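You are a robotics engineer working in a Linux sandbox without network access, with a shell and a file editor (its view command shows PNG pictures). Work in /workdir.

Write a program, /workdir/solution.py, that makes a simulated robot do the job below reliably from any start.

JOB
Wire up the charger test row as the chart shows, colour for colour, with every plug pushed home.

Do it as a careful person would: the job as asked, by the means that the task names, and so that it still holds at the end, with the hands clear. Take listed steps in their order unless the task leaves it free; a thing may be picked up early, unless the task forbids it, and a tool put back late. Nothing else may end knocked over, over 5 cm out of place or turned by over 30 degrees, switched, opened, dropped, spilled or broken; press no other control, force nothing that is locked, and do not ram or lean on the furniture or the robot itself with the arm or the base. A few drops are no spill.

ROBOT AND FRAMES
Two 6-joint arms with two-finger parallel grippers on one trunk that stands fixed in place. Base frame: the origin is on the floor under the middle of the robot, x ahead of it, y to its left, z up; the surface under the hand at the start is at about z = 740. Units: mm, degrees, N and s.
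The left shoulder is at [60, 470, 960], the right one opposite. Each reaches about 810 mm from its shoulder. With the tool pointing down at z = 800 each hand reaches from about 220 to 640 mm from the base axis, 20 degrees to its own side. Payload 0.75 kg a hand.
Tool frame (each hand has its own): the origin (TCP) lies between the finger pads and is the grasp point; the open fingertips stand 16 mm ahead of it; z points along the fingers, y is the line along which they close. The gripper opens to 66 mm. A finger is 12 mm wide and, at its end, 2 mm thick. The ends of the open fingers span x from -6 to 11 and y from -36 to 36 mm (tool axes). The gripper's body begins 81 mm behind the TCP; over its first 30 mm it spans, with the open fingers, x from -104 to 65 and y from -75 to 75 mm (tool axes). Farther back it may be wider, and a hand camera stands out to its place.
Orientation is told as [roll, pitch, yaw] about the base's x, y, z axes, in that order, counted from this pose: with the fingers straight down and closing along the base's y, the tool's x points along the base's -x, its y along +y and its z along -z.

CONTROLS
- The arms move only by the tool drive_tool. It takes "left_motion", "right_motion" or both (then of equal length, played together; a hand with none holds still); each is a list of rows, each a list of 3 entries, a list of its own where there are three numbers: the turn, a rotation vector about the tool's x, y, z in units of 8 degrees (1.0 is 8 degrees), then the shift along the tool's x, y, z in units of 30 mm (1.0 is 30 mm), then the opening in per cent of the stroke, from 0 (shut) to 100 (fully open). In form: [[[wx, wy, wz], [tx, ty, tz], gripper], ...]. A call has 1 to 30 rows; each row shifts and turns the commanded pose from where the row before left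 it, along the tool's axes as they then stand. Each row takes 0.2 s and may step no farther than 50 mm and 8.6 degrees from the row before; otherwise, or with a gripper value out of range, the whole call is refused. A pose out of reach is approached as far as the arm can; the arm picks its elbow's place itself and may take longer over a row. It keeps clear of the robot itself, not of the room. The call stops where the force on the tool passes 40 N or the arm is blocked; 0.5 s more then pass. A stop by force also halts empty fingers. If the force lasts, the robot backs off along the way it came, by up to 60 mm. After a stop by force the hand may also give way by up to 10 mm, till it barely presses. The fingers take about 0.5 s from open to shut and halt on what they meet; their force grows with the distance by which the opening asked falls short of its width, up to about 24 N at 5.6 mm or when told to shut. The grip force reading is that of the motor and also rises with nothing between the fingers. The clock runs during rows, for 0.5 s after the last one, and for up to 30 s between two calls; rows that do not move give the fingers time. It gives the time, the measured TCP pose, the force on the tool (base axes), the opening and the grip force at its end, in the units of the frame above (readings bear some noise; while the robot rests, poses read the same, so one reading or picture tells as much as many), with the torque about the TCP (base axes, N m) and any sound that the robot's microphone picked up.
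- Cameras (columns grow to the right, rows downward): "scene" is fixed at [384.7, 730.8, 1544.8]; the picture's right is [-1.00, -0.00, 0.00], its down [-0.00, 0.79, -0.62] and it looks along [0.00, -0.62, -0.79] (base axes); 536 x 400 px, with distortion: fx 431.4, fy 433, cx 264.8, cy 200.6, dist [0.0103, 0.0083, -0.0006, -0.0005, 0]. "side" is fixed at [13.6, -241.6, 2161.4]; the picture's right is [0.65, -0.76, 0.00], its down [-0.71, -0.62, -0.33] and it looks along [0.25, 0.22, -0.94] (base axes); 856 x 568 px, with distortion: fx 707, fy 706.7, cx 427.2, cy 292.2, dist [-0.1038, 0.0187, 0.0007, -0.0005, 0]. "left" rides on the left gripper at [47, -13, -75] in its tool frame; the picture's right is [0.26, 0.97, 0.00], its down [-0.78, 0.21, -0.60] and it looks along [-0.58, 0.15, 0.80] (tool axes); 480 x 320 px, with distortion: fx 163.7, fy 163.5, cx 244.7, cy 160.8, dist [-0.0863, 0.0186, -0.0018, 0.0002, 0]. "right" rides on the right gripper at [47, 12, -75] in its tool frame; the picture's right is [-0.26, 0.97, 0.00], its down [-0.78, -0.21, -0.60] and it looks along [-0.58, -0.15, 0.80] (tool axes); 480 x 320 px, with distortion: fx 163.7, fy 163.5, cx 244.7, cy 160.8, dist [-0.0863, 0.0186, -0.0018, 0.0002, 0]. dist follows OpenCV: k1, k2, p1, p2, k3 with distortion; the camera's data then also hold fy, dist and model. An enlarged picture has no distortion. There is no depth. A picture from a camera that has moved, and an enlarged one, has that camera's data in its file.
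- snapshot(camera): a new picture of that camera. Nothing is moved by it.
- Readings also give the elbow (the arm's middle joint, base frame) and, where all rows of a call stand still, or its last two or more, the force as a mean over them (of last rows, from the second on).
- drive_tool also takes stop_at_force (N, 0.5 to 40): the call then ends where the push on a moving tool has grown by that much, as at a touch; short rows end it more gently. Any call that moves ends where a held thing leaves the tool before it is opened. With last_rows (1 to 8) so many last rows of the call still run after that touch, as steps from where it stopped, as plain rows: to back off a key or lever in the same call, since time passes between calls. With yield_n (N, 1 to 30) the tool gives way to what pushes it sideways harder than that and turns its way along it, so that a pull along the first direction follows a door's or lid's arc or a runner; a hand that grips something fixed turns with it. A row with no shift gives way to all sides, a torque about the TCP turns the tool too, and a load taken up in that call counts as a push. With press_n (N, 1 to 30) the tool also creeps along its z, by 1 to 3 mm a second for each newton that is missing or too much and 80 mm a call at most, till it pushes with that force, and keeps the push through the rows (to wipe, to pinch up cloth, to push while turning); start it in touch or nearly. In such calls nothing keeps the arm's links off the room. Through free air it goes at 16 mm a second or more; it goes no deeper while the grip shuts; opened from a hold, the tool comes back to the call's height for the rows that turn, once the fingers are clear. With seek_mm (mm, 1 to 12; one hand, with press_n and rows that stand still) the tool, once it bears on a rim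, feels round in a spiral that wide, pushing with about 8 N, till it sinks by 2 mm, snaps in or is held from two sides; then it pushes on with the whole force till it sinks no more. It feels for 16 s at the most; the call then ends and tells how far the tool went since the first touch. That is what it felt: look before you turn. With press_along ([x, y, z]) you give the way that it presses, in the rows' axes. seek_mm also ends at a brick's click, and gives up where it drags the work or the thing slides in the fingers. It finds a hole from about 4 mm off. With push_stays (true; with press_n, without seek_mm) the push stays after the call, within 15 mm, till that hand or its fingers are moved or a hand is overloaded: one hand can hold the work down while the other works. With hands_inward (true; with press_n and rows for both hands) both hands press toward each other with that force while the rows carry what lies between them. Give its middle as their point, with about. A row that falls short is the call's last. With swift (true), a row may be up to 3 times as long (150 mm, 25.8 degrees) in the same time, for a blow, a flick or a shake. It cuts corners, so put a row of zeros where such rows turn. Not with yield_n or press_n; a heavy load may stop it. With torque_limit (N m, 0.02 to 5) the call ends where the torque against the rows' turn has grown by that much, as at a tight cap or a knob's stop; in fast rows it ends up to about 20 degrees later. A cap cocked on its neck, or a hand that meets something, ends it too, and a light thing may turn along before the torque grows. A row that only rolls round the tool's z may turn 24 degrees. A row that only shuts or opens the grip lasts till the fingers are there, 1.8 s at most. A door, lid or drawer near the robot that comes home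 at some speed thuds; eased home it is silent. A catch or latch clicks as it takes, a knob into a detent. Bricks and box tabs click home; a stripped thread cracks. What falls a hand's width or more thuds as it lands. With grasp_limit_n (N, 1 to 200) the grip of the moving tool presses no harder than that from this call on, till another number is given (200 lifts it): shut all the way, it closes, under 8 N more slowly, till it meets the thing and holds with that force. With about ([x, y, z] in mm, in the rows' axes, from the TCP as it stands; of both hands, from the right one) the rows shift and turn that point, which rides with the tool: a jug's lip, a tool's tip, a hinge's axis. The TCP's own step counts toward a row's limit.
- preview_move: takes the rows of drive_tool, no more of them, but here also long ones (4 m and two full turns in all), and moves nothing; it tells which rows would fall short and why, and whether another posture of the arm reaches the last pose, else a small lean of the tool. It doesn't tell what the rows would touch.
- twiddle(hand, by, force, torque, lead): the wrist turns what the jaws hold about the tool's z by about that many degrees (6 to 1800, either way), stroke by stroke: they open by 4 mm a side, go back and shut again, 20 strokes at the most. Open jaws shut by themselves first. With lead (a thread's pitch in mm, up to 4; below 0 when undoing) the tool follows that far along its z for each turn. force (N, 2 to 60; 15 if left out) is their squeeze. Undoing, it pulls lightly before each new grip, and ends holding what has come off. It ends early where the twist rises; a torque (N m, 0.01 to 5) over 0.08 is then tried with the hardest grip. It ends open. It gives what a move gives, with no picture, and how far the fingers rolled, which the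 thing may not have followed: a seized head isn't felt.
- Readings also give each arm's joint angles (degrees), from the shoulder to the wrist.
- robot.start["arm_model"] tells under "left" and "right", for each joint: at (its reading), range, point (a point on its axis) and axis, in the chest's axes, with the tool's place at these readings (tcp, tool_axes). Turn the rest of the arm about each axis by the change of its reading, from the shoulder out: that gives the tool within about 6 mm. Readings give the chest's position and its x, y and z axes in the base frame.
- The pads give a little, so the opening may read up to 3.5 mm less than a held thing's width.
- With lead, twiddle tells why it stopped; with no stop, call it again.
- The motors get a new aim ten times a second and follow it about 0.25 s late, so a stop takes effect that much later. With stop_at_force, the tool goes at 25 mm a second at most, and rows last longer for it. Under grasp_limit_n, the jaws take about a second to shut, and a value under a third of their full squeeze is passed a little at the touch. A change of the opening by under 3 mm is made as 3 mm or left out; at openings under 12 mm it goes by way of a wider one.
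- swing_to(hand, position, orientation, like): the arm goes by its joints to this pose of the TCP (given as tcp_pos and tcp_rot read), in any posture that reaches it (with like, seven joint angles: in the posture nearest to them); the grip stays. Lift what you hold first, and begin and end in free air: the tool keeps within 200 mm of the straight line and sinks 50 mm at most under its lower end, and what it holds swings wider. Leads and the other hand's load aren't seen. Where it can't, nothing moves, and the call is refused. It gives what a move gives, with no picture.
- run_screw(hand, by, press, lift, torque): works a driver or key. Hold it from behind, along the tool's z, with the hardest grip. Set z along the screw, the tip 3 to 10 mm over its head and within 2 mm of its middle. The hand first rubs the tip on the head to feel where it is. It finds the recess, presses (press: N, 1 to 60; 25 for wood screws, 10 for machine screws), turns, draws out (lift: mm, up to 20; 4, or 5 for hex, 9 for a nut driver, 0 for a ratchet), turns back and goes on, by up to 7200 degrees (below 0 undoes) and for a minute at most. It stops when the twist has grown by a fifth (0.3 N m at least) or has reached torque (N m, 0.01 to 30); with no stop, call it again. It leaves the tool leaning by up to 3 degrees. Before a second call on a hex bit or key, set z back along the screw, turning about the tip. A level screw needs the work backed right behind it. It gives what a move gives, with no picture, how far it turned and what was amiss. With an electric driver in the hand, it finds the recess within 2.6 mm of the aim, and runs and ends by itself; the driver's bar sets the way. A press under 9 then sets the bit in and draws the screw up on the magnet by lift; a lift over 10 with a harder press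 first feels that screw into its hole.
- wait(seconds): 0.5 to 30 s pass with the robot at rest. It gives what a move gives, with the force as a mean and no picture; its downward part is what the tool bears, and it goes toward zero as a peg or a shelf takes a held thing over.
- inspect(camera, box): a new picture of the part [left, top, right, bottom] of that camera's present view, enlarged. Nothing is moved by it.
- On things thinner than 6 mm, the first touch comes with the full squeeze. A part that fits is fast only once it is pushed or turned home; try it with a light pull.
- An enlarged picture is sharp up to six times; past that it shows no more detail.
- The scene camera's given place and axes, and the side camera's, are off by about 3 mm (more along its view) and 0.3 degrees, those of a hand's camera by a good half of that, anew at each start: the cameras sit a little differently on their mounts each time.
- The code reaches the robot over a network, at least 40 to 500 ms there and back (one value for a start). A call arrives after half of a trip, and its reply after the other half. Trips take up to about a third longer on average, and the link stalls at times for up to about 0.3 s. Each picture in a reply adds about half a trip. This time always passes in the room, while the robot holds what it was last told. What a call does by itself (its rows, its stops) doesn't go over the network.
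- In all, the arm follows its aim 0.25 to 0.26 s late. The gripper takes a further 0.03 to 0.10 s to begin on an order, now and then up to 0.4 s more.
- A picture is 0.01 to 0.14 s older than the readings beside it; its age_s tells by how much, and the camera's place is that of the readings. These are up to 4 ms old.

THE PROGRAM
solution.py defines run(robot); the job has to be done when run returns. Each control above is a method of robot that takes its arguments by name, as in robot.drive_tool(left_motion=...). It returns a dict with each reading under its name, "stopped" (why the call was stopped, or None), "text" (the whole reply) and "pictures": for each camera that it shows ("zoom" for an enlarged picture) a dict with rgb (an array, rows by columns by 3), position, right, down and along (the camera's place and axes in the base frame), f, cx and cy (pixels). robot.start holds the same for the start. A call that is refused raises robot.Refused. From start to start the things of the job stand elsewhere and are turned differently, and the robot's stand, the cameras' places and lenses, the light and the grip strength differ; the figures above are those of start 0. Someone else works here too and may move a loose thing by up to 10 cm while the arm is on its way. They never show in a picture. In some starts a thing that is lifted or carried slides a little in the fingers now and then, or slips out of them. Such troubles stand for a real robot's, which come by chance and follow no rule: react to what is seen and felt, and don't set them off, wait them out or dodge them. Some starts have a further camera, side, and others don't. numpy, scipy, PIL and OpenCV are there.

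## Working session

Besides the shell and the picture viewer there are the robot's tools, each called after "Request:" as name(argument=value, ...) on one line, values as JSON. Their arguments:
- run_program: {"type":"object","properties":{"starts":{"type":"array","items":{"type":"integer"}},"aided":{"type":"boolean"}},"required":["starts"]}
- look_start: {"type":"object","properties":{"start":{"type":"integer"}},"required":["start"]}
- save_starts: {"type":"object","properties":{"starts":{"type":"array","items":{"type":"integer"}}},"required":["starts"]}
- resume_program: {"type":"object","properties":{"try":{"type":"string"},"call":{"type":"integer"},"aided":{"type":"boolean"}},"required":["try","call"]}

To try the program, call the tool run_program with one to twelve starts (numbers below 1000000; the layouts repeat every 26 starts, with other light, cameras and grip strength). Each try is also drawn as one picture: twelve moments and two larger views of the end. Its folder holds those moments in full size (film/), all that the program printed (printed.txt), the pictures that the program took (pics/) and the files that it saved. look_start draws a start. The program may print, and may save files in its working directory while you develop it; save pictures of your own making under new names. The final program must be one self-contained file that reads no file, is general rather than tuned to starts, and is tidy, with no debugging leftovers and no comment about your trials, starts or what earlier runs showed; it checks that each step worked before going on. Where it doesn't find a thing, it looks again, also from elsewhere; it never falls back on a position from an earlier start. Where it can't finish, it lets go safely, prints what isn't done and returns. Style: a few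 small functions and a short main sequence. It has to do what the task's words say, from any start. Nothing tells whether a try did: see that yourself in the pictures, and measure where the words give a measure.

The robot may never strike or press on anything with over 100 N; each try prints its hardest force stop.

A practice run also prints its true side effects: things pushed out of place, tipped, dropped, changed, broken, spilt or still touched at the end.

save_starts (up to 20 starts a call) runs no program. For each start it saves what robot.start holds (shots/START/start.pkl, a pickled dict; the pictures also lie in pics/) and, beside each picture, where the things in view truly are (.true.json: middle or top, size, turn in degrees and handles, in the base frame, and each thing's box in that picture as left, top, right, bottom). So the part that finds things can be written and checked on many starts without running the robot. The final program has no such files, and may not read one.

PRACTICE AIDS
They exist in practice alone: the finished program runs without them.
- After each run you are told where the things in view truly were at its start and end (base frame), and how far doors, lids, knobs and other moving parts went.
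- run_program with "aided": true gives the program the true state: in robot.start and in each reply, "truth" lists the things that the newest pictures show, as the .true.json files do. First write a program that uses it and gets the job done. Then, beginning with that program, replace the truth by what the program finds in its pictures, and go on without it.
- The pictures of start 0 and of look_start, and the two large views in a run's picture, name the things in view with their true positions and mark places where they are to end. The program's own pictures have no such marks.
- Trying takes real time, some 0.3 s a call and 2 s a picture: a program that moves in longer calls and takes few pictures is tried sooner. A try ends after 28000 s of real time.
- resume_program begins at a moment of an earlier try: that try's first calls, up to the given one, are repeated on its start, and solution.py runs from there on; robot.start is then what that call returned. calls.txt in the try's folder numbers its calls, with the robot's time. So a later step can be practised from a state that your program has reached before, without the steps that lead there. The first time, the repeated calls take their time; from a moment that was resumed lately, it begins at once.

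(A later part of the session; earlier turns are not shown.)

View /workdir/m.png

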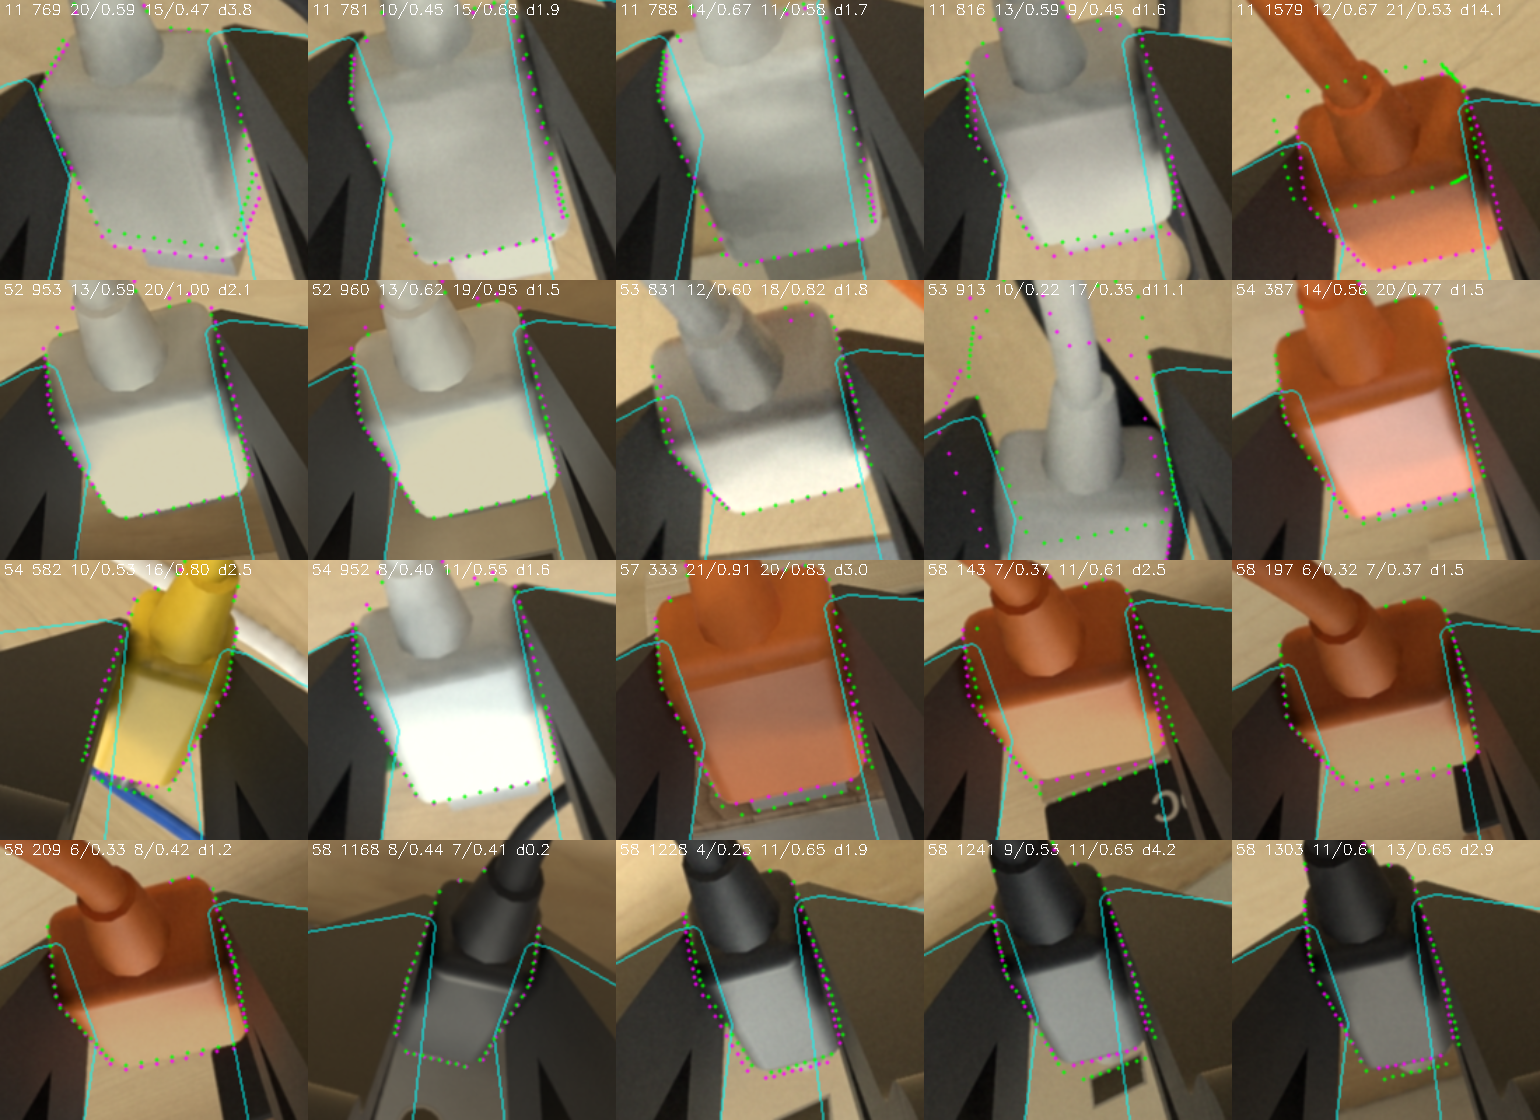

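```bash
cd /workdir && wc -l src/*.py && ls runs | tail -15 && cat build.sh && cat src/geo.py src/model.py
```

```text
   278 src/arm.py
   192 src/geo.py
  1038 src/job.py
   182 src/model.py
   397 src/vision.py
  2087 total
031_start19
031_start4
031_start8
033_start11
033_start52
033_start53
033_start54
033_start55
033_start57
033_start58
033_start59
033_start61
033_start65
033_start67
033_start69
#!/bin/bash
# dev build (with logging) by default; "./build.sh final" strips the lines marked #D
cd /workdir; S="src/geo.py src/model.py src/vision.py src/arm.py src/job.py"
if [ "$1" = final ]; then cat $S | grep -v '#D$' > solution.py; else cat $S dbg.py "$@" > solution.py; fi
cat $S dbg.py libx.py | sed "s/LOG=open('o.txt','w')/LOG=sys.stdout/" > lib.py
python3 -m py_compile solution.py
from collections import Counter, namedtuple
from contextlib import suppress
from functools import lru_cache, partial
from itertools import combinations, product
from operator import itemgetter

import cv2
import numpy as np
from scipy.spatial import cKDTree
from scipy.spatial.transform import Rotation

X, Y, Z = np.eye(3)
FINGERS_DOWN = np.diag([-1.0, 1.0, -1.0])
first = itemgetter(0)


# ---------------------------------------------------------------- geometry

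def unit(v):
    return v / (np.linalg.norm(v, axis=-1, keepdims=True) + 1e-12)


def turn(vector):
    return cv2.Rodrigues(np.array(vector, float))[0]


def euler(roll, pitch, yaw):
    roll, pitch, yaw = np.radians([roll, pitch, yaw])
    return turn(yaw * Z) @ turn(pitch * Y) @ turn(roll * X)


def pose(position=(0, 0, 0), axes=np.eye(3)):
    T = np.eye(4)
    T[:3, :3], T[:3, 3] = axes, position
    return T


def inverse(T):
    return pose(-T[:3, :3].T @ T[:3, 3], T[:3, :3].T)


def apply(T, points):
    return np.asarray(points, float) @ T[:3, :3].T + T[:3, 3]


def moved(T, step):
    """T after a shift (mm) and a turn (rad) in its own axes."""
    return T @ pose(step[:3], turn(step[3:]))


def between(A, B):
    """The step that moves A onto B."""
    D = inverse(A) @ B
    return np.r_[D[:3, 3], Rotation.from_matrix(D[:3, :3]).as_rotvec()]


def raised(T, height):
    return pose(height * Z) @ T


def lying(x, y, yaw, z=6.0):
    return pose([x, y, z], euler(0, 0, yaw))


def rolled(T, degrees):
    return T @ pose(axes=euler(degrees, 0, 0))


def heading(T):
    return np.degrees(np.arctan2(T[1, 0], T[0, 0]))


def roll_of(T):
    return np.degrees(np.arctan2(T[2, 1], T[2, 2]))


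def distance(a, b):
    return np.linalg.norm(np.subtract(a, b))


def apart(places, point):
    """The level distances of places from a point."""
    return np.linalg.norm(places[..., :2] - point[:2], axis=-1)


def wrapped(degrees, period=360):
    return (degrees + period / 2) % period - period / 2


def spread(shift, degrees):
    """Covariance of a step from its standard deviations."""
    return np.diag(np.r_[shift * np.ones(3), np.radians(degrees) * np.ones(3)] ** 2)


def corners(low, high):
    return np.array(list(product(*zip(low, high))), float)


def crosses(origins, directions, low, high):
    """Which rays pass through a box."""
    t = np.stack([low - origins, high - origins]) / np.where(abs(directions) < 1e-9, 1e-9, directions)
    enter, leave = t.min(0).max(-1), t.max(0).min(-1)
    return (enter < leave) & (leave > 0)


def gap_to(points, low, high):
    """How far the nearest of the points is outside a box."""
    return np.maximum(low - points, points - high).max(1).min(initial=np.inf)


class Chain:
    """Kinematics of one arm, with angles in degrees."""
    JOINTS = [0, 1, 3, 4, 5, 6]

    def __init__(self, start, side):
        model = start['arm_model'][side]
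        chest = np.array(start['chest position'], float)
        self.limits = np.array(model['range'])[self.JOINTS]
        self.points = np.array(model['point'])[self.JOINTS] + chest
        self.axes = unit(np.array(model['axis'])[self.JOINTS])
        self.tool = pose(model['tcp'] + chest, Rotation.from_matrix(np.transpose(model['tool_axes'])).as_matrix())
        self.start = np.array(model['at'])[self.JOINTS]
        links = self.links(-self.start)
        self.points = np.array([apply(L, p) for L, p in zip(links, self.points)])
        self.axes = np.round([L[:3, :3] @ a for L, a in zip(links, self.axes)])
        self.tool = links[-1] @ self.tool
        self.signs = self.axes.sum(1)

    def links(self, q):
        T, out = np.eye(4), []
        for axis, point, angle in zip(self.axes, self.points, np.radians(q)):
            R = turn(axis * angle)
            T = T @ pose(point - R @ point, R)
            out.append(T)
        return out

    def forward(self, q):
        return self.links(q)[-1] @ self.tool

    def slopes(self, q, point):
        """How a point of the tool moves with each joint, in mm a degree."""
        places = np.array([apply(self.forward(q + 0.01 * e), point) for e in np.eye(7, 6, -1)])
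        return (places[1:] - places[0]).T / 0.01

    def shifted(self, q, shift, point=(0, 0, 0)):
        """Joint angles that shift a point of the tool while the wrist rests."""
        goal, q = apply(self.forward(q), point) + shift, q.copy()
        for _ in range(4):
            missing = goal - apply(self.forward(q), point)
            q[:3] += np.clip(np.linalg.solve(self.slopes(q, point)[:, :3], missing), -12, 12)
            q[2] = max(q[2], 18)
        return q

    def solve(self, T):
        """Elbow-up joint angles for a tool pose, or None if the arm is too short."""
        shoulder, elbow, wrist = self.points[[1, 2, 4]]
        hand = T @ inverse(self.tool)
        d = apply(hand, wrist) - shoulder
        upper, fore = elbow - shoulder, wrist - elbow
        a, b, c = (np.linalg.norm(v) for v in (upper, fore, d))
        if not abs(a - b) + 1 < c < a + b:
            return None
        lean = np.arctan2(np.hypot(d[0], d[1]), d[2]) - np.arccos((a * a + c * c - b * b) / (2 * a * c))
        bend = np.pi - np.arccos((a * a + b * b - c * c) / (2 * a * b))
        q1, q2 = np.arctan2(d[1], d[0]), lean - np.arctan2(upper[0], upper[2])
        q3 = lean + bend - np.arctan2(fore[0], fore[2]) - q2
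        W = (turn(q1 * Z) @ turn((q2 + q3) * Y)).T @ hand[:3, :3]
        return np.degrees([q1, q2, q3, np.arctan2(W[1, 2], W[0, 2]), np.arccos(np.clip(W[2, 2], -1, 1)),
                           np.arctan2(W[2, 1], -W[2, 0])]) * self.signs

    def allows(self, q):
        inside = np.all(q > self.limits[:, 0] + 1.5) and np.all(q < self.limits[:, 1] - 1.5)
        return inside and 22 < q[2] < 153 and q[4] > 10 and abs(q[3]) < 130

    def swing(self, start, end):
        """How far the joints turn the tool about the vertical between two postures, in radians."""
        poses = (self.forward(q) for q in np.linspace(start, end, 4))
        return np.diff(np.unwrap([np.arctan2(T[1, 1], T[0, 1]) for T in poses])).sum()

    def line(self, start, end, pace):
        """Joint angles along a straight line that turns the tool about the vertical the way the joints can."""
        A, B, swing = self.forward(start), self.forward(end), self.swing(start, end)
        rest = between(A, pose(axes=turn(-swing * Z)) @ B)[3:]
        angle = np.degrees(np.hypot(swing, np.linalg.norm(rest)))
        count = int(max(distance(A[:3, 3], B[:3, 3]) / pace, angle / 7)) + 1
        qs = [start]
        for t in np.arange(1, count + 1) / count:
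            axes = turn(t * swing * Z) @ A[:3, :3] @ turn(t * rest)
            q = end if t == 1 else self.solve(pose(A[:3, 3] + t * (B[:3, 3] - A[:3, 3]), axes))
            if q is not None and self.allows(q):
                qs += list(np.linspace(qs[-1], q, int(abs(q - qs[-1]).max() / 14) + 2)[1:])
        return qs[1:]


# ---------------------------------------------------------------- the things of the job
# Everything is placed in the row's frame: the origin is on the bench under the middle
# of the front faces, x runs into the boxes, y to the left and z up.

PITCH = 159.5
STATIONS = (2 * PITCH, 0.0, -2 * PITCH)
SUPPLY, METER = PITCH, -PITCH
STATION_SIZE = (70.6, 53.2, 80.1)       # depth, half width, height
CASE_SIZE = (86.0, 90.3, 78.1)
BOXES = [(np.array([0, y - w, 0]), np.array([d, y + w, h]))
         for ys, (d, w, h) in ((STATIONS, STATION_SIZE), ((SUPPLY, METER), CASE_SIZE)) for y in ys]
BENCH_HEIGHT = 740.0
STAND = (np.array([-400.0, -900, 800]), np.array([181.0, 900, 832]))      # the robot's own slab, base frame


def station_dc(number):
    return 0.0, STATIONS[number - 1] + 27, 29.9


def station_usb(number):
    return 0.0, STATIONS[number - 1] - 27, 68.0


def case_socket(middle, place):
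    return 0.0, middle + 100 - 40 * place, 33.9


CHART = {
    'red': (station_dc(1), case_socket(SUPPLY, 1)),
    'yellow': (case_socket(SUPPLY, 2), station_dc(2)),
    'green': (case_socket(SUPPLY, 3), station_dc(3)),
    'black': (case_socket(SUPPLY, 4), case_socket(METER, 1)),
    'blue': (station_usb(1), case_socket(METER, 2)),
    'white': (station_usb(2), case_socket(METER, 3)),
    'orange': (case_socket(METER, 4), station_usb(3)),
}
USB = ('blue', 'white', 'orange')
LONG = ('green', 'blue')

# A plug's frame: the origin in the middle of its body, x toward the tip.
BODY = 13.0                             # half length of the body
TIP, NECK = 23.0, -21.5                 # where it ends, and where it can be held behind the body
CORD = 2.2                              # a cord's radius


def half_size(colour):
    return np.array([BODY, 9.0 if colour in USB else 6.0, 6.0])


def period(colour):
    """The roll after which a plug looks the same."""
    return 180 if colour in USB else 90


def lead_length(colour):
    return distance(*CHART[colour]) + 195


def seated(socket, roll=0.0):
    """The pose of a plug that is home."""
    return pose(socket - BODY * X, euler(roll, 0, 0))


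TONES = {name: np.array(rgb, float) for name, rgb in {
    'wood': (190, 165, 120), 'shade': (112, 96, 68), 'grain': (165, 125, 95), 'hole': (60, 50, 40),
    'grey': (125, 135, 150), 'cream': (200, 195, 180),
    'red': (190, 66, 60), 'yellow': (216, 188, 52), 'green': (62, 142, 78), 'black': (48, 47, 46),
    'blue': (58, 98, 178), 'white': (215, 215, 213), 'orange': (228, 124, 55)}.items()}
LEADS = list(CHART)

# The hand in tool axes, as convex parts. A finger's y counts outward from its pad.
FINGER = [np.array([(s * x, y, z) for s in (1, -1) for x, y, z in part], float) for part in (
    [(6.2, 0.8, 16.3), (6.2, 2.8, 16.3), (6, 2.5, -48), (12.5, 22, -14), (12, 20, -48)],
    [(12.5, 10, -20), (12.5, 20, -14), (12.5, 29, -15), (12.5, 36, -21), (12.5, 37, -32), (12.5, 5, -48)],
    [(12, 5, -40), (12, 36, -34), (14, 6, -68), (14, 40, -68)])]
HOUSING = [corners(low, high) for low, high in (
    ((-28, -75, -111), (28, 75, -81)), ((-104, -30, -130), (65, 30, -81)), ((20, -30, -90), (60, 30, -68)))]


def fingers(opening):
    return [(part + opening / 2 * Y) * [1, s, 1] for part in FINGER for s in (1, -1)]


@lru_cache
def hand_points(opening):
    return np.array([a + t * (b - a) for part in fingers(opening) + HOUSING
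                     for a, b in combinations(part, 2) for t in np.linspace(0, 1, 5)])


def row_edges():
    """Points on the row's sharp edges. Each has a tangent, a direction across it, the normal
    of its face, the step in log colour across it, a side that must be unseen, and a weight."""
    edges, none = [], np.zeros(3)

    def step(a, b):
        return np.log(TONES[b] / TONES[a])

    def line(a, b, across, normal, change, gap, unseen=none, weight=1.0):
        a, b = np.array(a, float), np.array(b, float)
        count = max(2, int(np.linalg.norm(b - a) / gap))
        for t in (np.arange(count) + 0.5) / count:
            edges.append((a + t * (b - a), unit(b - a), across, normal, change, unseen, weight))

    def ring(middle, radius, change, count):
        for angle in np.arange(count) * 2 * np.pi / count:
            out = np.cos(angle) * Y + np.sin(angle) * Z
            edges.append((middle + radius * out, np.cross(X, out), out, -X, change, none, 1.0))

    def slot(middle, change):
        for s in (1, -1):
            line(middle + 2.9 * s * Z - 6 * Y, middle + 2.9 * s * Z + 6 * Y, s * Z, -X, change, 2.5)
            line(middle + 6.7 * s * Y - 2 * Z, middle + 6.7 * s * Y + 2 * Z, s * Y, -X, change, 1.3)

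    depth, half, top = STATION_SIZE
    for number, y in enumerate(STATIONS, 1):
        for z, below, above in ((19.5, 'wood', 'black'), (42.8, 'black', 'grain'), (57.7, 'grain', 'white')):
            line([0, y - half + 3, z], [0, y + half - 3, z], Z, -X, step(below, above), 6)
            for s in (1, -1):
                line([3, y + s * half, z], [depth - 3, y + s * half, z], Z, s * Y, step(below, above), 8)
        ring(station_dc(number), 7.15, step('white', 'black'), 16)
        ring(station_dc(number), 4.95, step('black', 'white'), 12)
        slot(station_usb(number), step('hole', 'white'))
        rim = step('white', 'wood')
        for s in (1, -1):
            side = y + s * (half - 0.3)
            line([0.6, side, 22], [0.6, side, 41], s * Y, -X, step('black', 'wood'), 4, s * Y, 0.3)
            line([4, side, top - 0.5], [depth - 4, side, top - 0.5], s * Y, Z, rim, 8, s * Y, 0.3)
        line([depth - 0.5, y - half + 4, top - 0.5], [depth - 0.5, y + half - 4, top - 0.5], X, Z, rim, 8, X, 0.3)
    depth, half, top = CASE_SIZE
    for y, tone in ((SUPPLY, 'grey'), (METER, 'cream')):
        for place in (1, 2, 3, 4):
            if y == SUPPLY or place == 1:
                ring(case_socket(y, place), 3.3, step('hole', tone), 16)
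            else:
                slot(case_socket(y, place), step('hole', tone))
        hue = step('wood', tone) - step('wood', tone).mean()
        line([0, y - half + 5, 2.3], [0, y + half - 5, 2.3], Z, -X, hue, 6, weight=0.4)
        for s in (1, -1):
            side = y + s * (half - 0.5)
            line([1, side, 7], [1, side, top - 5], s * Y, -X, -hue, 8, s * Y, 0.2)
    return [np.array(column, float) for column in zip(*edges)]


ROW_EDGES = row_edges()


def row_outline(eye, around=(0, 0, 0), radius=np.inf):
    points, tangents, across, normals, steps, unseen, weights = ROW_EDGES
    sight = unit(eye - points)
    seen = ((sight * normals).sum(1) > 0.15) & ((sight * unseen).sum(1) <= 0)
    seen &= np.linalg.norm(points - around, axis=1) < radius
    for low, high in BOXES:
        seen &= ~crosses(points + 2 * normals, sight, low, high)
    return points[seen], tangents[seen], across[seen], weights[seen], steps[seen]


def plug_outline(eye, colour, rounding=2.0):
    """Points on the silhouette of a plug's rounded body and strain relief."""
    half = half_size(colour)
    core, axes, found = half - rounding, np.eye(3), []
    for k in range(3):
        i, j = (k + 1) % 3, (k + 2) % 3
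        for a, b in product((1, -1), repeat=2):
            middle = a * core[i] * axes[i] + b * core[j] * axes[j]
            out = unit(np.cross(axes[k], eye - middle))
            out *= np.sign(a * out[i] + b * out[j])
            if min(a * out[i], b * out[j]) >= 0:
                found += [(middle + t * axes[k] + rounding * out, axes[k], out)
                          for t in np.linspace(-core[k], core[k], 10 if k == 0 else 8)]
    body = len(found)
    for s, x in product((1, -1), np.linspace(-22, -14.5, 5)):
        out = s * unit(np.cross(X, eye))
        found.append((x * X + (3.9 + 0.1 * (x + BODY)) * out, unit(X + 0.1 * out), out))
    points, tangents, across = (np.array(column) for column in zip(*found))
    sight = unit(eye - points)
    relief = np.arange(len(points)) >= body
    behind = crosses(points - 60 * sight, sight, -half - 0.5, half + 0.5)
    under = crosses(points - 60 * sight, sight, np.array([-30, -3.6, -3.6]), np.array([-BODY - 1, 3.6, 3.6]))
    keep = np.where(relief, ~behind, ~under)
    return points[keep], tangents[keep], across[keep], np.where(relief, 0.5, 1.0)[keep], None
```

```bash
cd /workdir && cat src/vision.py
```

```text
# ---------------------------------------------------------------- pictures

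def sample(image, uv):
    flat = np.asarray(uv, np.float32).reshape(-1, uv.shape[-2], 2)
    values = cv2.remap(image, flat, None, cv2.INTER_LINEAR)
    return values.reshape(uv.shape[:-1] + image.shape[2:])


def tone_features(rgb):
    """Two log chromas and a down-weighted log brightness."""
    r, g, b = np.moveaxis(np.log(np.maximum(rgb, 0) + 12), -1, 0)
    return np.stack([r - g, b - g, 0.3 * (r + g + b) / 3], -1)


def tone_gaps(rgb, backdrop=()):
    """How far colours are from each lead's and, last, from the bare bench's or a backdrop's."""
    features = tone_features(rgb)
    gaps = [np.linalg.norm(features - tone_features(TONES[name]), axis=-1)
            for name in (*LEADS, 'wood', 'shade', *backdrop)]
    return np.array(gaps[:len(LEADS)] + [np.min(gaps[len(LEADS):], axis=0)])


class View:
    """An undistorted picture, balanced on the bench's wood. pose is the camera's in the row's frame."""

    def __init__(self, picture, gains=1.0, balance=True):
        self.f, self.centre = picture['f'], np.array([picture['cx'], picture['cy']])
        axes = np.transpose([picture['right'], picture['down'], picture['along']])
        self.told = pose(picture['position'], Rotation.from_matrix(axes).as_matrix())
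        self.pose = self.told
        rgb = cv2.GaussianBlur(np.asarray(picture['rgb'], np.float32), (0, 0), 0.6)
        self.gains = np.ones(3) * gains
        few = rgb[::4, ::4].reshape(-1, 3)
        for tolerance in (0.2, 0.08) if balance else ():
            gap = tone_features(few * self.gains) - tone_features(TONES['wood'])
            wood = (np.hypot(gap[:, 0], gap[:, 1]) < tolerance) & (abs(gap[:, 2]) < 0.18)
            if wood.mean() > 0.1:
                self.gains = TONES['wood'] / np.median(few[wood], axis=0)
        self.rgb = (rgb * self.gains).astype(np.float32)
        self.clear = np.zeros(rgb.shape[:2], np.float32)
        self.clear[2:-2, 2:-2] = 1

    def pixels(self, points):
        """Where points given in the camera's axes show."""
        return self.f * points[..., :2] / np.maximum(points[..., 2:], 1) + self.centre

    def hide(self, points, margin=0):
        """Leave out the hull of points given in the camera's axes."""
        hull = cv2.convexHull(np.round(self.pixels(points)).astype(np.int32))
        cv2.fillConvexPoly(self.clear, hull, 0)
        if margin >= 1:
            cv2.polylines(self.clear, [hull], True, 0, int(2 * margin))

    def shows(self, uv):
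        return sample(self.clear, uv) > 0.99

    def likeness(self, colour, backdrop):
        """For each pixel, 0 to 1: how much nearer it is to a lead's colour than to any other."""
        gaps = tone_gaps(self.rgb, backdrop)
        own, other = gaps[LEADS.index(colour)], np.delete(gaps, LEADS.index(colour), 0).min(0)
        return np.clip(0.5 + 1.5 * (other - own) / (other + own + 1e-6), 0, 1).astype(np.float32)


Fit = namedtuple('Fit', 'pose covariance found share merit')


def lay_out(view, eye, outline):
    """An outline as a camera at eye sees it: its points in the camera's axes, pixels and normals."""
    points, tangents, across, weights, steps = outline(eye[:3, 3])
    local = apply(inverse(eye), points)
    uv = view.pixels(local)
    normals = unit(view.pixels(local + 0.1 * tangents @ eye[:3, :3]) - uv)[:, ::-1] * [1, -1]
    normals *= np.sign(((view.pixels(local + 0.1 * across @ eye[:3, :3]) - uv) * normals).sum(1))[:, None]
    return local, uv, normals, weights, steps


def edge_profiles(view, uv, normals, offsets, steps, likeness):
    """Edge strength along each normal: by the expected colour step, or by leaving a plug's colour."""
    def at(image, shift):
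        return sample(image, uv[:, None] + (offsets + shift)[None, :, None] * normals[:, None])

    change = (at(view.rgb, 0.8) - at(view.rgb, -0.8)) / (0.5 * (at(view.rgb, 2.5) + at(view.rgb, -2.5)) + 15)
    if likeness is None:
        strength = (change * steps[:, None]).sum(2) / (steps ** 2).sum(1)[:, None]
        return strength * (at(view.clear, 2) * at(view.clear, -2) > 0.99)
    strength = np.linalg.norm(change, axis=2) * np.clip(at(likeness, -2.5) - 0.8 * at(likeness, 2.5), 0, 1)
    return strength * (at(view.clear, -2) > 0.99)


def strongest(profiles, offsets):
    i = np.clip(profiles.argmax(1), 1, len(offsets) - 2)
    a, b, c = (profiles[np.arange(len(i)), i + k] for k in (-1, 0, 1))
    fraction = np.clip((a - c) / np.minimum(2 * (a - 2 * b + c), -1e-9), -0.5, 0.5)
    return offsets[i] + (offsets[1] - offsets[0]) * fraction, b * ((b >= a) & (b >= c) & (a > 0) & (c > 0))


def fit_edges(view, outline, guess, covariance, reaches, slack, likeness=None, start=None):
    """Move the camera's pose in a thing's frame until the thing's outline lies on the picture's edges.
    reaches are the search distances in pixels, slack is the model's error in mm."""
    eye, prior = guess if start is None else start, np.linalg.inv(covariance)
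    for reach in reaches:
        local, uv, normals, weights, steps = lay_out(view, eye, outline)
        seen = (local[:, 2] > 20) & view.shows(uv - 2 * normals) if len(uv) else np.zeros(0, bool)
        if seen.sum() < 8:
            return Fit(guess, covariance, 0, 0.0, -np.inf)
        local, uv, normals, weights = local[seen], uv[seen], normals[seen], weights[seen]
        offsets = np.arange(-reach - 0.5, reach + 0.6, 0.5)
        profiles = edge_profiles(view, uv, normals, offsets, None if steps is None else steps[seen], likeness)
        gaps, strength = strongest(profiles * np.exp(-0.2 * (offsets / reach) ** 2), offsets)
        noise = np.hypot(0.5, slack * view.f / local[:, 2])
        trust = weights * np.clip(strength / 0.2, 0, 1) ** 2 * (strength > 0.05) / noise ** 2
        sight = local / local[:, 2:]
        slope = np.c_[normals, -(normals * sight[:, :2]).sum(1)] * view.f / local[:, 2:]
        J = -np.c_[slope, np.cross(local, slope)]
        step, pull = np.zeros(6), prior @ between(eye, guess)
        for _ in range(6):
            w = trust / (1 + ((gaps - J @ step) / (reach / 4)) ** 2)
            information = J.T @ (J * w[:, None]) + prior
            step = np.linalg.solve(information, J.T @ (w * gaps) + pull)
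        eye = moved(eye, step)
    good = (strength > 0.05) & (abs(gaps - J @ step) < 0.6 + noise / 2)
    support = np.clip(strength / 0.15, 0, 1) / (1 + ((gaps - J @ step) / (0.5 + noise / 2)) ** 2)
    return Fit(eye, np.linalg.inv(information), int(good.sum()), float(good.mean()), float((support - 0.3).sum()))


def swing_search(view, eye, span):
    """The camera's pose, turned by up to span degrees, that lays most of the row's edges on the picture's."""
    local, uv, normals, weights, steps = lay_out(view, eye, row_outline)
    near = (local[:, 2] > 20) & np.all(abs(uv - view.centre) < 2 * view.f, axis=1)
    if near.sum() < 20:
        return eye
    local, normals, steps = local[near], normals[near], steps[near] / (steps[near] ** 2).sum(1)[:, None]
    grid = np.radians(np.linspace(-span, span, 2 * int(np.radians(span) * view.f / 2 + 1) + 1))
    turns = Rotation.from_rotvec(np.stack(np.meshgrid(grid, grid, grid[::2]), -1).reshape(-1, 3)).as_matrix()
    log = np.log(cv2.GaussianBlur(view.rgb, (0, 0), 1.0) + 15)
    clear = cv2.erode(view.clear, np.ones((5, 5)))[..., None]
    gradient = [cv2.Sobel(log, -1, *order) / 8 * clear for order in ((1, 0), (0, 1))]
    scores = []
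    for chunk in np.array_split(turns, len(turns) // 500 + 1):
        gx, gy = ((sample(g, view.pixels(local @ chunk)) * steps).sum(2) for g in gradient)
        along, aside = gx * normals[:, 0] + gy * normals[:, 1], gx * normals[:, 1] - gy * normals[:, 0]
        scores.append(np.clip(along - abs(aside), -0.02, 0.1).sum(1))
    return eye @ pose(axes=turns[np.concatenate(scores).argmax()])


def carried(covariance, T):
    """The covariance of steps in a frame's axes, told for the frame that lies at T in it."""
    R, (x, y, z) = T[:3, :3].T, T[:3, 3]
    A = np.block([[R, R @ np.array([[0, z, -y], [-z, 0, x], [y, -x, 0]])], [np.zeros((3, 3)), R]])
    return A @ covariance @ A.T


def fit_plug(view, colour, guesses, covariance, reach, backdrop=()):
    """The best pose of a plug in the camera's frame, refined from guesses that each come with a handicap.
    covariance is in the plug's axes, reach in mm."""
    likeness, fits = view.likeness(colour, backdrop), []
    for guess, handicap in guesses:
        pixels = max(3.0, reach * view.f / guess[2, 3])
        fit = fit_edges(view, partial(plug_outline, colour=colour), inverse(guess), carried(covariance, inverse(guess)),
                        np.r_[pixels, np.geomspace(pixels, 2.5, 6), 2.5], 0.15, likeness)
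        step = between(guess, inverse(fit.pose))
        strayed = step @ np.linalg.solve(covariance, step) / 4
        fits.append(fit._replace(pose=inverse(fit.pose), merit=fit.merit - handicap - strayed))
    return max(fits, key=lambda fit: fit.merit)


def rides_on(view, plug, colour, other):
    """Whether another lead shows at a lifted plug, too thick to be lying on the bench and longer than a glint."""
    scale, half = view.f / plug[2, 3], half_size(colour) + [0, 4, 2]
    hull = cv2.convexHull(np.int32(view.pixels(apply(plug, corners(-half - 10 * X, half - 4 * X)))))
    near = cv2.fillConvexPoly(np.zeros(view.clear.shape, np.uint8), hull, 1)
    mask = np.uint8((tone_gaps(view.rgb).argmin(0) == LEADS.index(other)) & (view.clear > 0))
    disc = cv2.getStructuringElement(cv2.MORPH_ELLIPSE, (max(1, int(1.6 * CORD * scale)),) * 2)
    count, parts = cv2.connectedComponents(cv2.morphologyEx(mask, cv2.MORPH_OPEN, disc))
    inside, outside = (np.bincount(parts[near == k], minlength=count)[1:] / scale ** 2 for k in (1, 0))
    log('  rides', other, inside, outside)  #D
    return inside[outside > 5].sum() > 30


def underside(plug, colour):
    """The height of the lowest point of a plug's body."""
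    return plug[2, 3] - abs(plug[2, :3]) @ (half_size(colour) - 2) - 2


def resting_poses(plug, colour, eye):
    """The ways in which a plug may lie, rolled by its cord or propped up, that show at one place from an eye."""
    sight = (eye - plug[:3, 3]) / (eye - plug[:3, 3])[2]
    rolls = (0, 22, -22, 55, -55, 90) if colour in USB else (0, 18, -18, 45)
    for roll, (pitch, lift, back) in product(rolls, ((0, 0, 0), (0, 0, 6), (18, 1, 0), (-12, 3, 0), (5, 7, 0))):
        T = pose(plug[:3, 3] - back * plug[:3, 0], euler(roll, pitch, heading(plug)))
        yield pose((lift - underside(T, colour)) * sight) @ T, min(abs(roll), 30) / 15 + abs(pitch) / 12 + lift / 4


def grid(corner, axes, size, cell):
    """Points of a level grid: rows run against x and columns against y from a corner, in these axes."""
    down, across = np.meshgrid(*((np.arange(int(s / cell)) + 0.5) * cell for s in size), indexing='ij')
    return corner - down[..., None] * axes[:, 0] - across[..., None] * axes[:, 1]


def colours_at(view, points, margin=0):
    """The colours of points, and which of them show at least margin pixels clear of the fingers."""
    local = apply(inverse(view.pose), points)
    uv = view.pixels(local)
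    clear = view.clear.copy()
    clear[2:-2, 2:-2] = cv2.erode(clear[2:-2, 2:-2], np.ones((2 * margin + 1,) * 2))
    return sample(view.rgb, uv), (sample(clear, uv) > 0.99) & (local[..., 2] > 20)


def hidden(points, sight, row, obstacles):
    """Which points have the stand or an obstacle in their line of sight."""
    blocked = crosses(apply(row, points), sight @ row[:3, :3].T, STAND[0], STAND[1] + 4)
    near = points[:, 0] > -130
    for low, high in obstacles:
        blocked[near] |= crosses(points[near], sight[near], low - 1, high + 1)
    return blocked


def find_row(view, cell=2.5):
    """Match the boxes' pale tops and their print in a view whose pose is in the base frame."""
    x, y = np.meshgrid(100 - np.arange(cell / 2, 110, cell), 390 - np.arange(cell / 2, 780, cell), indexing='ij')
    tops, ink = np.zeros((2,) + x.shape, np.float32)
    for low, high in BOXES:
        tops[(x > low[0]) & (x < high[0]) & (y > low[1]) & (y < high[1])] = 1
    for middle in STATIONS:
        ink[(abs(np.hypot(y - middle, x - 35) - 24) < 0.7 * cell) | ((abs(y - middle) < 7) & (abs(x - 35) < 12))] = 1
    for middle in (SUPPLY, METER):
        ink[(abs(y - middle) < 70) & ((abs(x - 61) < 14) | (abs(x - 21) < 7))] = 1
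    best = (-1.0, None)
    for yaw in np.arange(-20, 20.1, 1.5):
        axes = euler(0, 0, yaw)
        corner = axes @ [850, 650, BENCH_HEIGHT + 79]
        rgb, seen = colours_at(view, grid(corner, axes, (550, 1300), cell))
        log = np.log(rgb + 8)
        pale = np.clip(log[..., 2] - log[..., 0], -0.45, -0.1) * seen - 0.45 * ~seen
        light = log.mean(2)
        dark = np.minimum(cv2.morphologyEx(light, cv2.MORPH_CLOSE, np.ones((7, 7))) - light, 0.6) * (pale > -0.3)
        score = sum(cv2.matchTemplate(np.float32(image), pattern, cv2.TM_CCOEFF_NORMED)
                    for image, pattern in ((pale, tops), (cv2.blur(np.float32(dark), (3, 3)), ink)))
        _, peak, _, (j, i) = cv2.minMaxLoc(score)
        if peak > best[0]:
            best = (peak, pose(corner - axes @ [i * cell + 100, j * cell + 390, 79], axes))
    return best


BARE = len(LEADS)


def colour_mixes():
    """Labels and colours, relative to the wood's, of the leads in light, shade and glare, and of their blurred rims."""
    mixes = [(BARE, np.full(3, light)) for light in (0.6, 0.8, 1.0, 1.1)]
    for label, colour in enumerate(LEADS):
        tone, least = TONES[colour], 0.7 if colour == 'black' else 0.4
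        for look in (tone, tone * (1 if colour == 'white' else 0.7), 0.75 * tone + 64):
            mixes += [(label if share > least else BARE, 1 + share * (look / TONES['wood'] - 1))
                      for share in (0.15, 0.33, 0.5, 0.65, 0.8, 1)]
    return (np.array(column) for column in zip(*mixes))


def lead_labels(rgb, seen):
    """Which lead, or BARE, each seen cell of a view from above shows."""
    ratio = rgb / TONES['wood']
    light = ratio.mean(2)
    wood = seen & (np.ptp(ratio, axis=2) < 0.2 * light) & (light > 0.45)
    light[~wood] = np.median(light[wood]) if wood.any() else 1
    level = cv2.medianBlur(np.uint8(np.minimum(100 * light, 255)), 21) / 100
    labels, mixes = colour_mixes()
    dimmed = np.eye(3) - 0.7 / 3
    return labels[cKDTree(mixes @ dimmed).query(ratio[seen] / level[seen, None] @ dimmed)[1]]


class Bench:
    """A map of the bench top: the lead that each cell last showed, and whether it may have changed since."""
    CELL, CORNER = 1.5, np.array([120, 606, 6.0])
    POINTS = grid(CORNER, np.eye(3), (423, 1212), CELL)

    def __init__(self, row):
        x, y = self.POINTS[..., 0], self.POINTS[..., 1]
        self.open = ((x < -3) | (abs(y) > BOXES[0][1][1] + 3)) & (apply(row, self.POINTS)[..., 0] > STAND[1][0] - 14)
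        self.cells = np.full(x.shape, BARE)
        self.stale = self.open.copy()
        self.mistaken = []

    def within(self, point, radius):
        return apart(self.POINTS, point) < radius

    def paint(self, view, row, obstacles):
        rgb, seen = colours_at(view, self.POINTS, int(view.f / 40))
        seen &= self.open
        sight = unit(view.pose[:3, 3] - self.POINTS[seen])
        seen[seen] = (sight[:, 2] > 0.6) & ~hidden(self.POINTS[seen], sight, row, obstacles)
        self.cells[seen] = lead_labels(rgb, seen)
        self.stale[seen] = False

    def disturb(self, colour, point):
        """Note that a lead has been taken from a place, which may have moved anything."""
        self.cells[self.within(point, 45) & self.own(colour)] = BARE
        self.stale, self.mistaken = self.open.copy(), []

    def stalest(self, colour=None, reach=np.inf):
        """The place most worth a look: anywhere, or within some reach of a lead. None if all that is known."""
        stale = np.float32(cv2.morphologyEx(np.uint8(self.stale), cv2.MORPH_OPEN, np.ones((7, 7))))
        if colour:
            known = cv2.morphologyEx(np.uint8(self.own(colour)), cv2.MORPH_OPEN, np.ones((2, 2)))
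            if reach == np.inf:
                known[self.within(np.mean(CHART[colour], axis=0), 30)] = 1
            gaps = np.minimum(cv2.distanceTransform(1 - known, cv2.DIST_L2, 3), 1000) * self.CELL
            stale *= (gaps < reach) / (1 + (gaps / 40) ** 2)
        else:
            stale *= abs(self.POINTS[..., 1]) < 500
        worth = cv2.blur(stale, (161, 81)) * (stale > 0) * (1 if colour else 1 + self.POINTS[..., 1] / 700)
        return self.POINTS.reshape(-1, 3)[worth.argmax()] if worth.any() else None

    def shares(self, mask, places, xs, ys):
        """For each place (x, y, yaw), the mean of a mask over a lattice of points laid there."""
        places = np.atleast_2d(places)
        lattice = np.array([complex(x, y) for x in xs for y in ys])
        at = (places[:, 0] + 1j * places[:, 1])[:, None] + np.exp(1j * np.radians(places[:, 2:])) * lattice
        uv = np.stack([self.CORNER[1] - at.imag, self.CORNER[0] - at.real], -1) / self.CELL - 0.5
        return sample(np.float32(mask), uv).mean(1)

    def own(self, colour):
        return self.cells == LEADS.index(colour)

    def foreign(self, colour):
        """The cells of other leads, without specks and rims."""
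        others = np.uint8(~self.own(colour) & (self.cells != BARE))
        return cv2.morphologyEx(others, cv2.MORPH_OPEN, np.ones((2, 2)))

    def plugs(self, colour):
        """Poses of the patches of a colour that are shaped like a plug with its cord, the best first."""
        own, half = np.float32(self.own(colour)), half_size(colour)[1]
        mass, soft = (cv2.GaussianBlur(own, (0, 0), size / self.CELL) for size in (5, 1.2))
        cord, covered = cv2.dilate(own, np.ones((3, 3))), self.foreign(colour)
        inside = np.linspace(-11, 11, 6), np.array([-1, 0, 1]) * (half / 3 + 2.5)
        found = []
        for peak in self.POINTS[(mass > 0.5) & (mass == cv2.dilate(mass, np.ones((15, 15))))][:40]:
            places = np.array(list(product(*(p + np.arange(-6, 7, 2) for p in peak[:2]), range(0, 360, 10))))
            body = self.shares(soft + 0.6 * covered, places, *inside)
            tail = self.shares(np.maximum(cord, 0.4 * covered), places, np.linspace(-36, -18, 7), [0])
            halo = self.shares(soft, places, (-32, -24, -8, 0, 8), (-half - 5, half + 5))
            nose = self.shares(soft, places, (27, 31, 35), (-6, -3, 0, 3, 6))
            scores = body + 0.4 * tail - 0.6 * halo - 0.9 * nose - 0.1 * self.shares(soft, places, (17, 20), (-6, 0, 6))
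            found.append((scores.max(), lying(*places[scores.argmax()])))
        plugs = []
        for score, plug in sorted(found, key=lambda match: -match[0]):
            taken = [other[:3, 3] for other in plugs] + [place for name, place in self.mistaken if name == colour]
            if score > 0.95 and all(distance(plug[:3, 3], place) > 16 for place in taken):
                plugs.append(plug)
        self.scores = sorted((round(float(f[0]), 2) for f in found), reverse=True)  #D
        return plugs

    def share(self, mask, T, xs, ys):
        return self.shares(mask, (*T[:2, 3], heading(T)), xs, ys)[0]

    def clutter(self, colour, plug, along=0.0):
        """The share of the fingers' way to a plug that other leads and its own cord take up."""
        xs, width = along + np.linspace(-8, 8, 9), half_size(colour)[1] + 10
        return (self.share(self.foreign(colour), plug, xs, np.linspace(-width, width, 23))
                + self.share(self.own(colour), plug, xs, (-width, 2 - width, width - 2, width)) / 4)

    def cover(self, colour, plug):
        """The share of a plug and its strain relief that other leads lie on."""
        ys = np.linspace(-1, 1, 9) * (half_size(colour)[1] - 1.5)
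        return self.share(self.foreign(colour), plug, np.linspace(-20, 10, 16), ys)

    def neighbours(self, colour, plug):
        """The other leads that come close to a plug."""
        foreign, lattice = self.foreign(colour), (np.linspace(-34, 8, 22), np.linspace(-20, 20, 21))
        return [other for other in LEADS if self.share(foreign * self.own(other), plug, *lattice) > 0.008]

    def traced(self, colour):
        """The cells of a lead without specks."""
        _, labels, stats, _ = cv2.connectedComponentsWithStats(np.uint8(self.own(colour)))
        return self.own(colour) & (stats[labels, cv2.CC_STAT_AREA] > 50)

    def touches(self, colour, other):
        return (cv2.dilate(np.uint8(self.traced(colour)), np.ones((5, 5))) & self.traced(other)).sum() > 3

    def cord_pieces(self, colour):
        """Poses of straight pieces of a lead's cord."""
        own, pieces = self.own(colour), []
        depth = cv2.distanceTransform(np.uint8(own), cv2.DIST_L2, 3)
        for point in self.POINTS[own & (depth == cv2.dilate(depth, np.ones((3, 3)))) & (depth < 3)]:
            if all(distance(point, other[:3, 3]) > 15 for other in pieces):
                places = [(*point[:2], yaw) for yaw in range(-90, 90, 6)]
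                along = self.shares(depth, places, np.linspace(-14, 14, 15), [0])
                if self.shares(own, places[along.argmax()], np.linspace(-14, 14, 15), [0])[0] > 0.9:
                    pieces.append(lying(*places[along.argmax()], CORD))
        return pieces

    def lost_end(self, colour, start):
        """Where a lead whose plug can't be made out most likely ends: at a doubtful patch, or far from a start."""
        doubtful = [place for name, place in self.mistaken if name == colour]
        points = [piece[:3, 3] for piece in self.cord_pieces(colour)] + [np.array(CHART[colour][0])]
        return doubtful[0] if doubtful else max(points, key=lambda point: distance(point, start))
```

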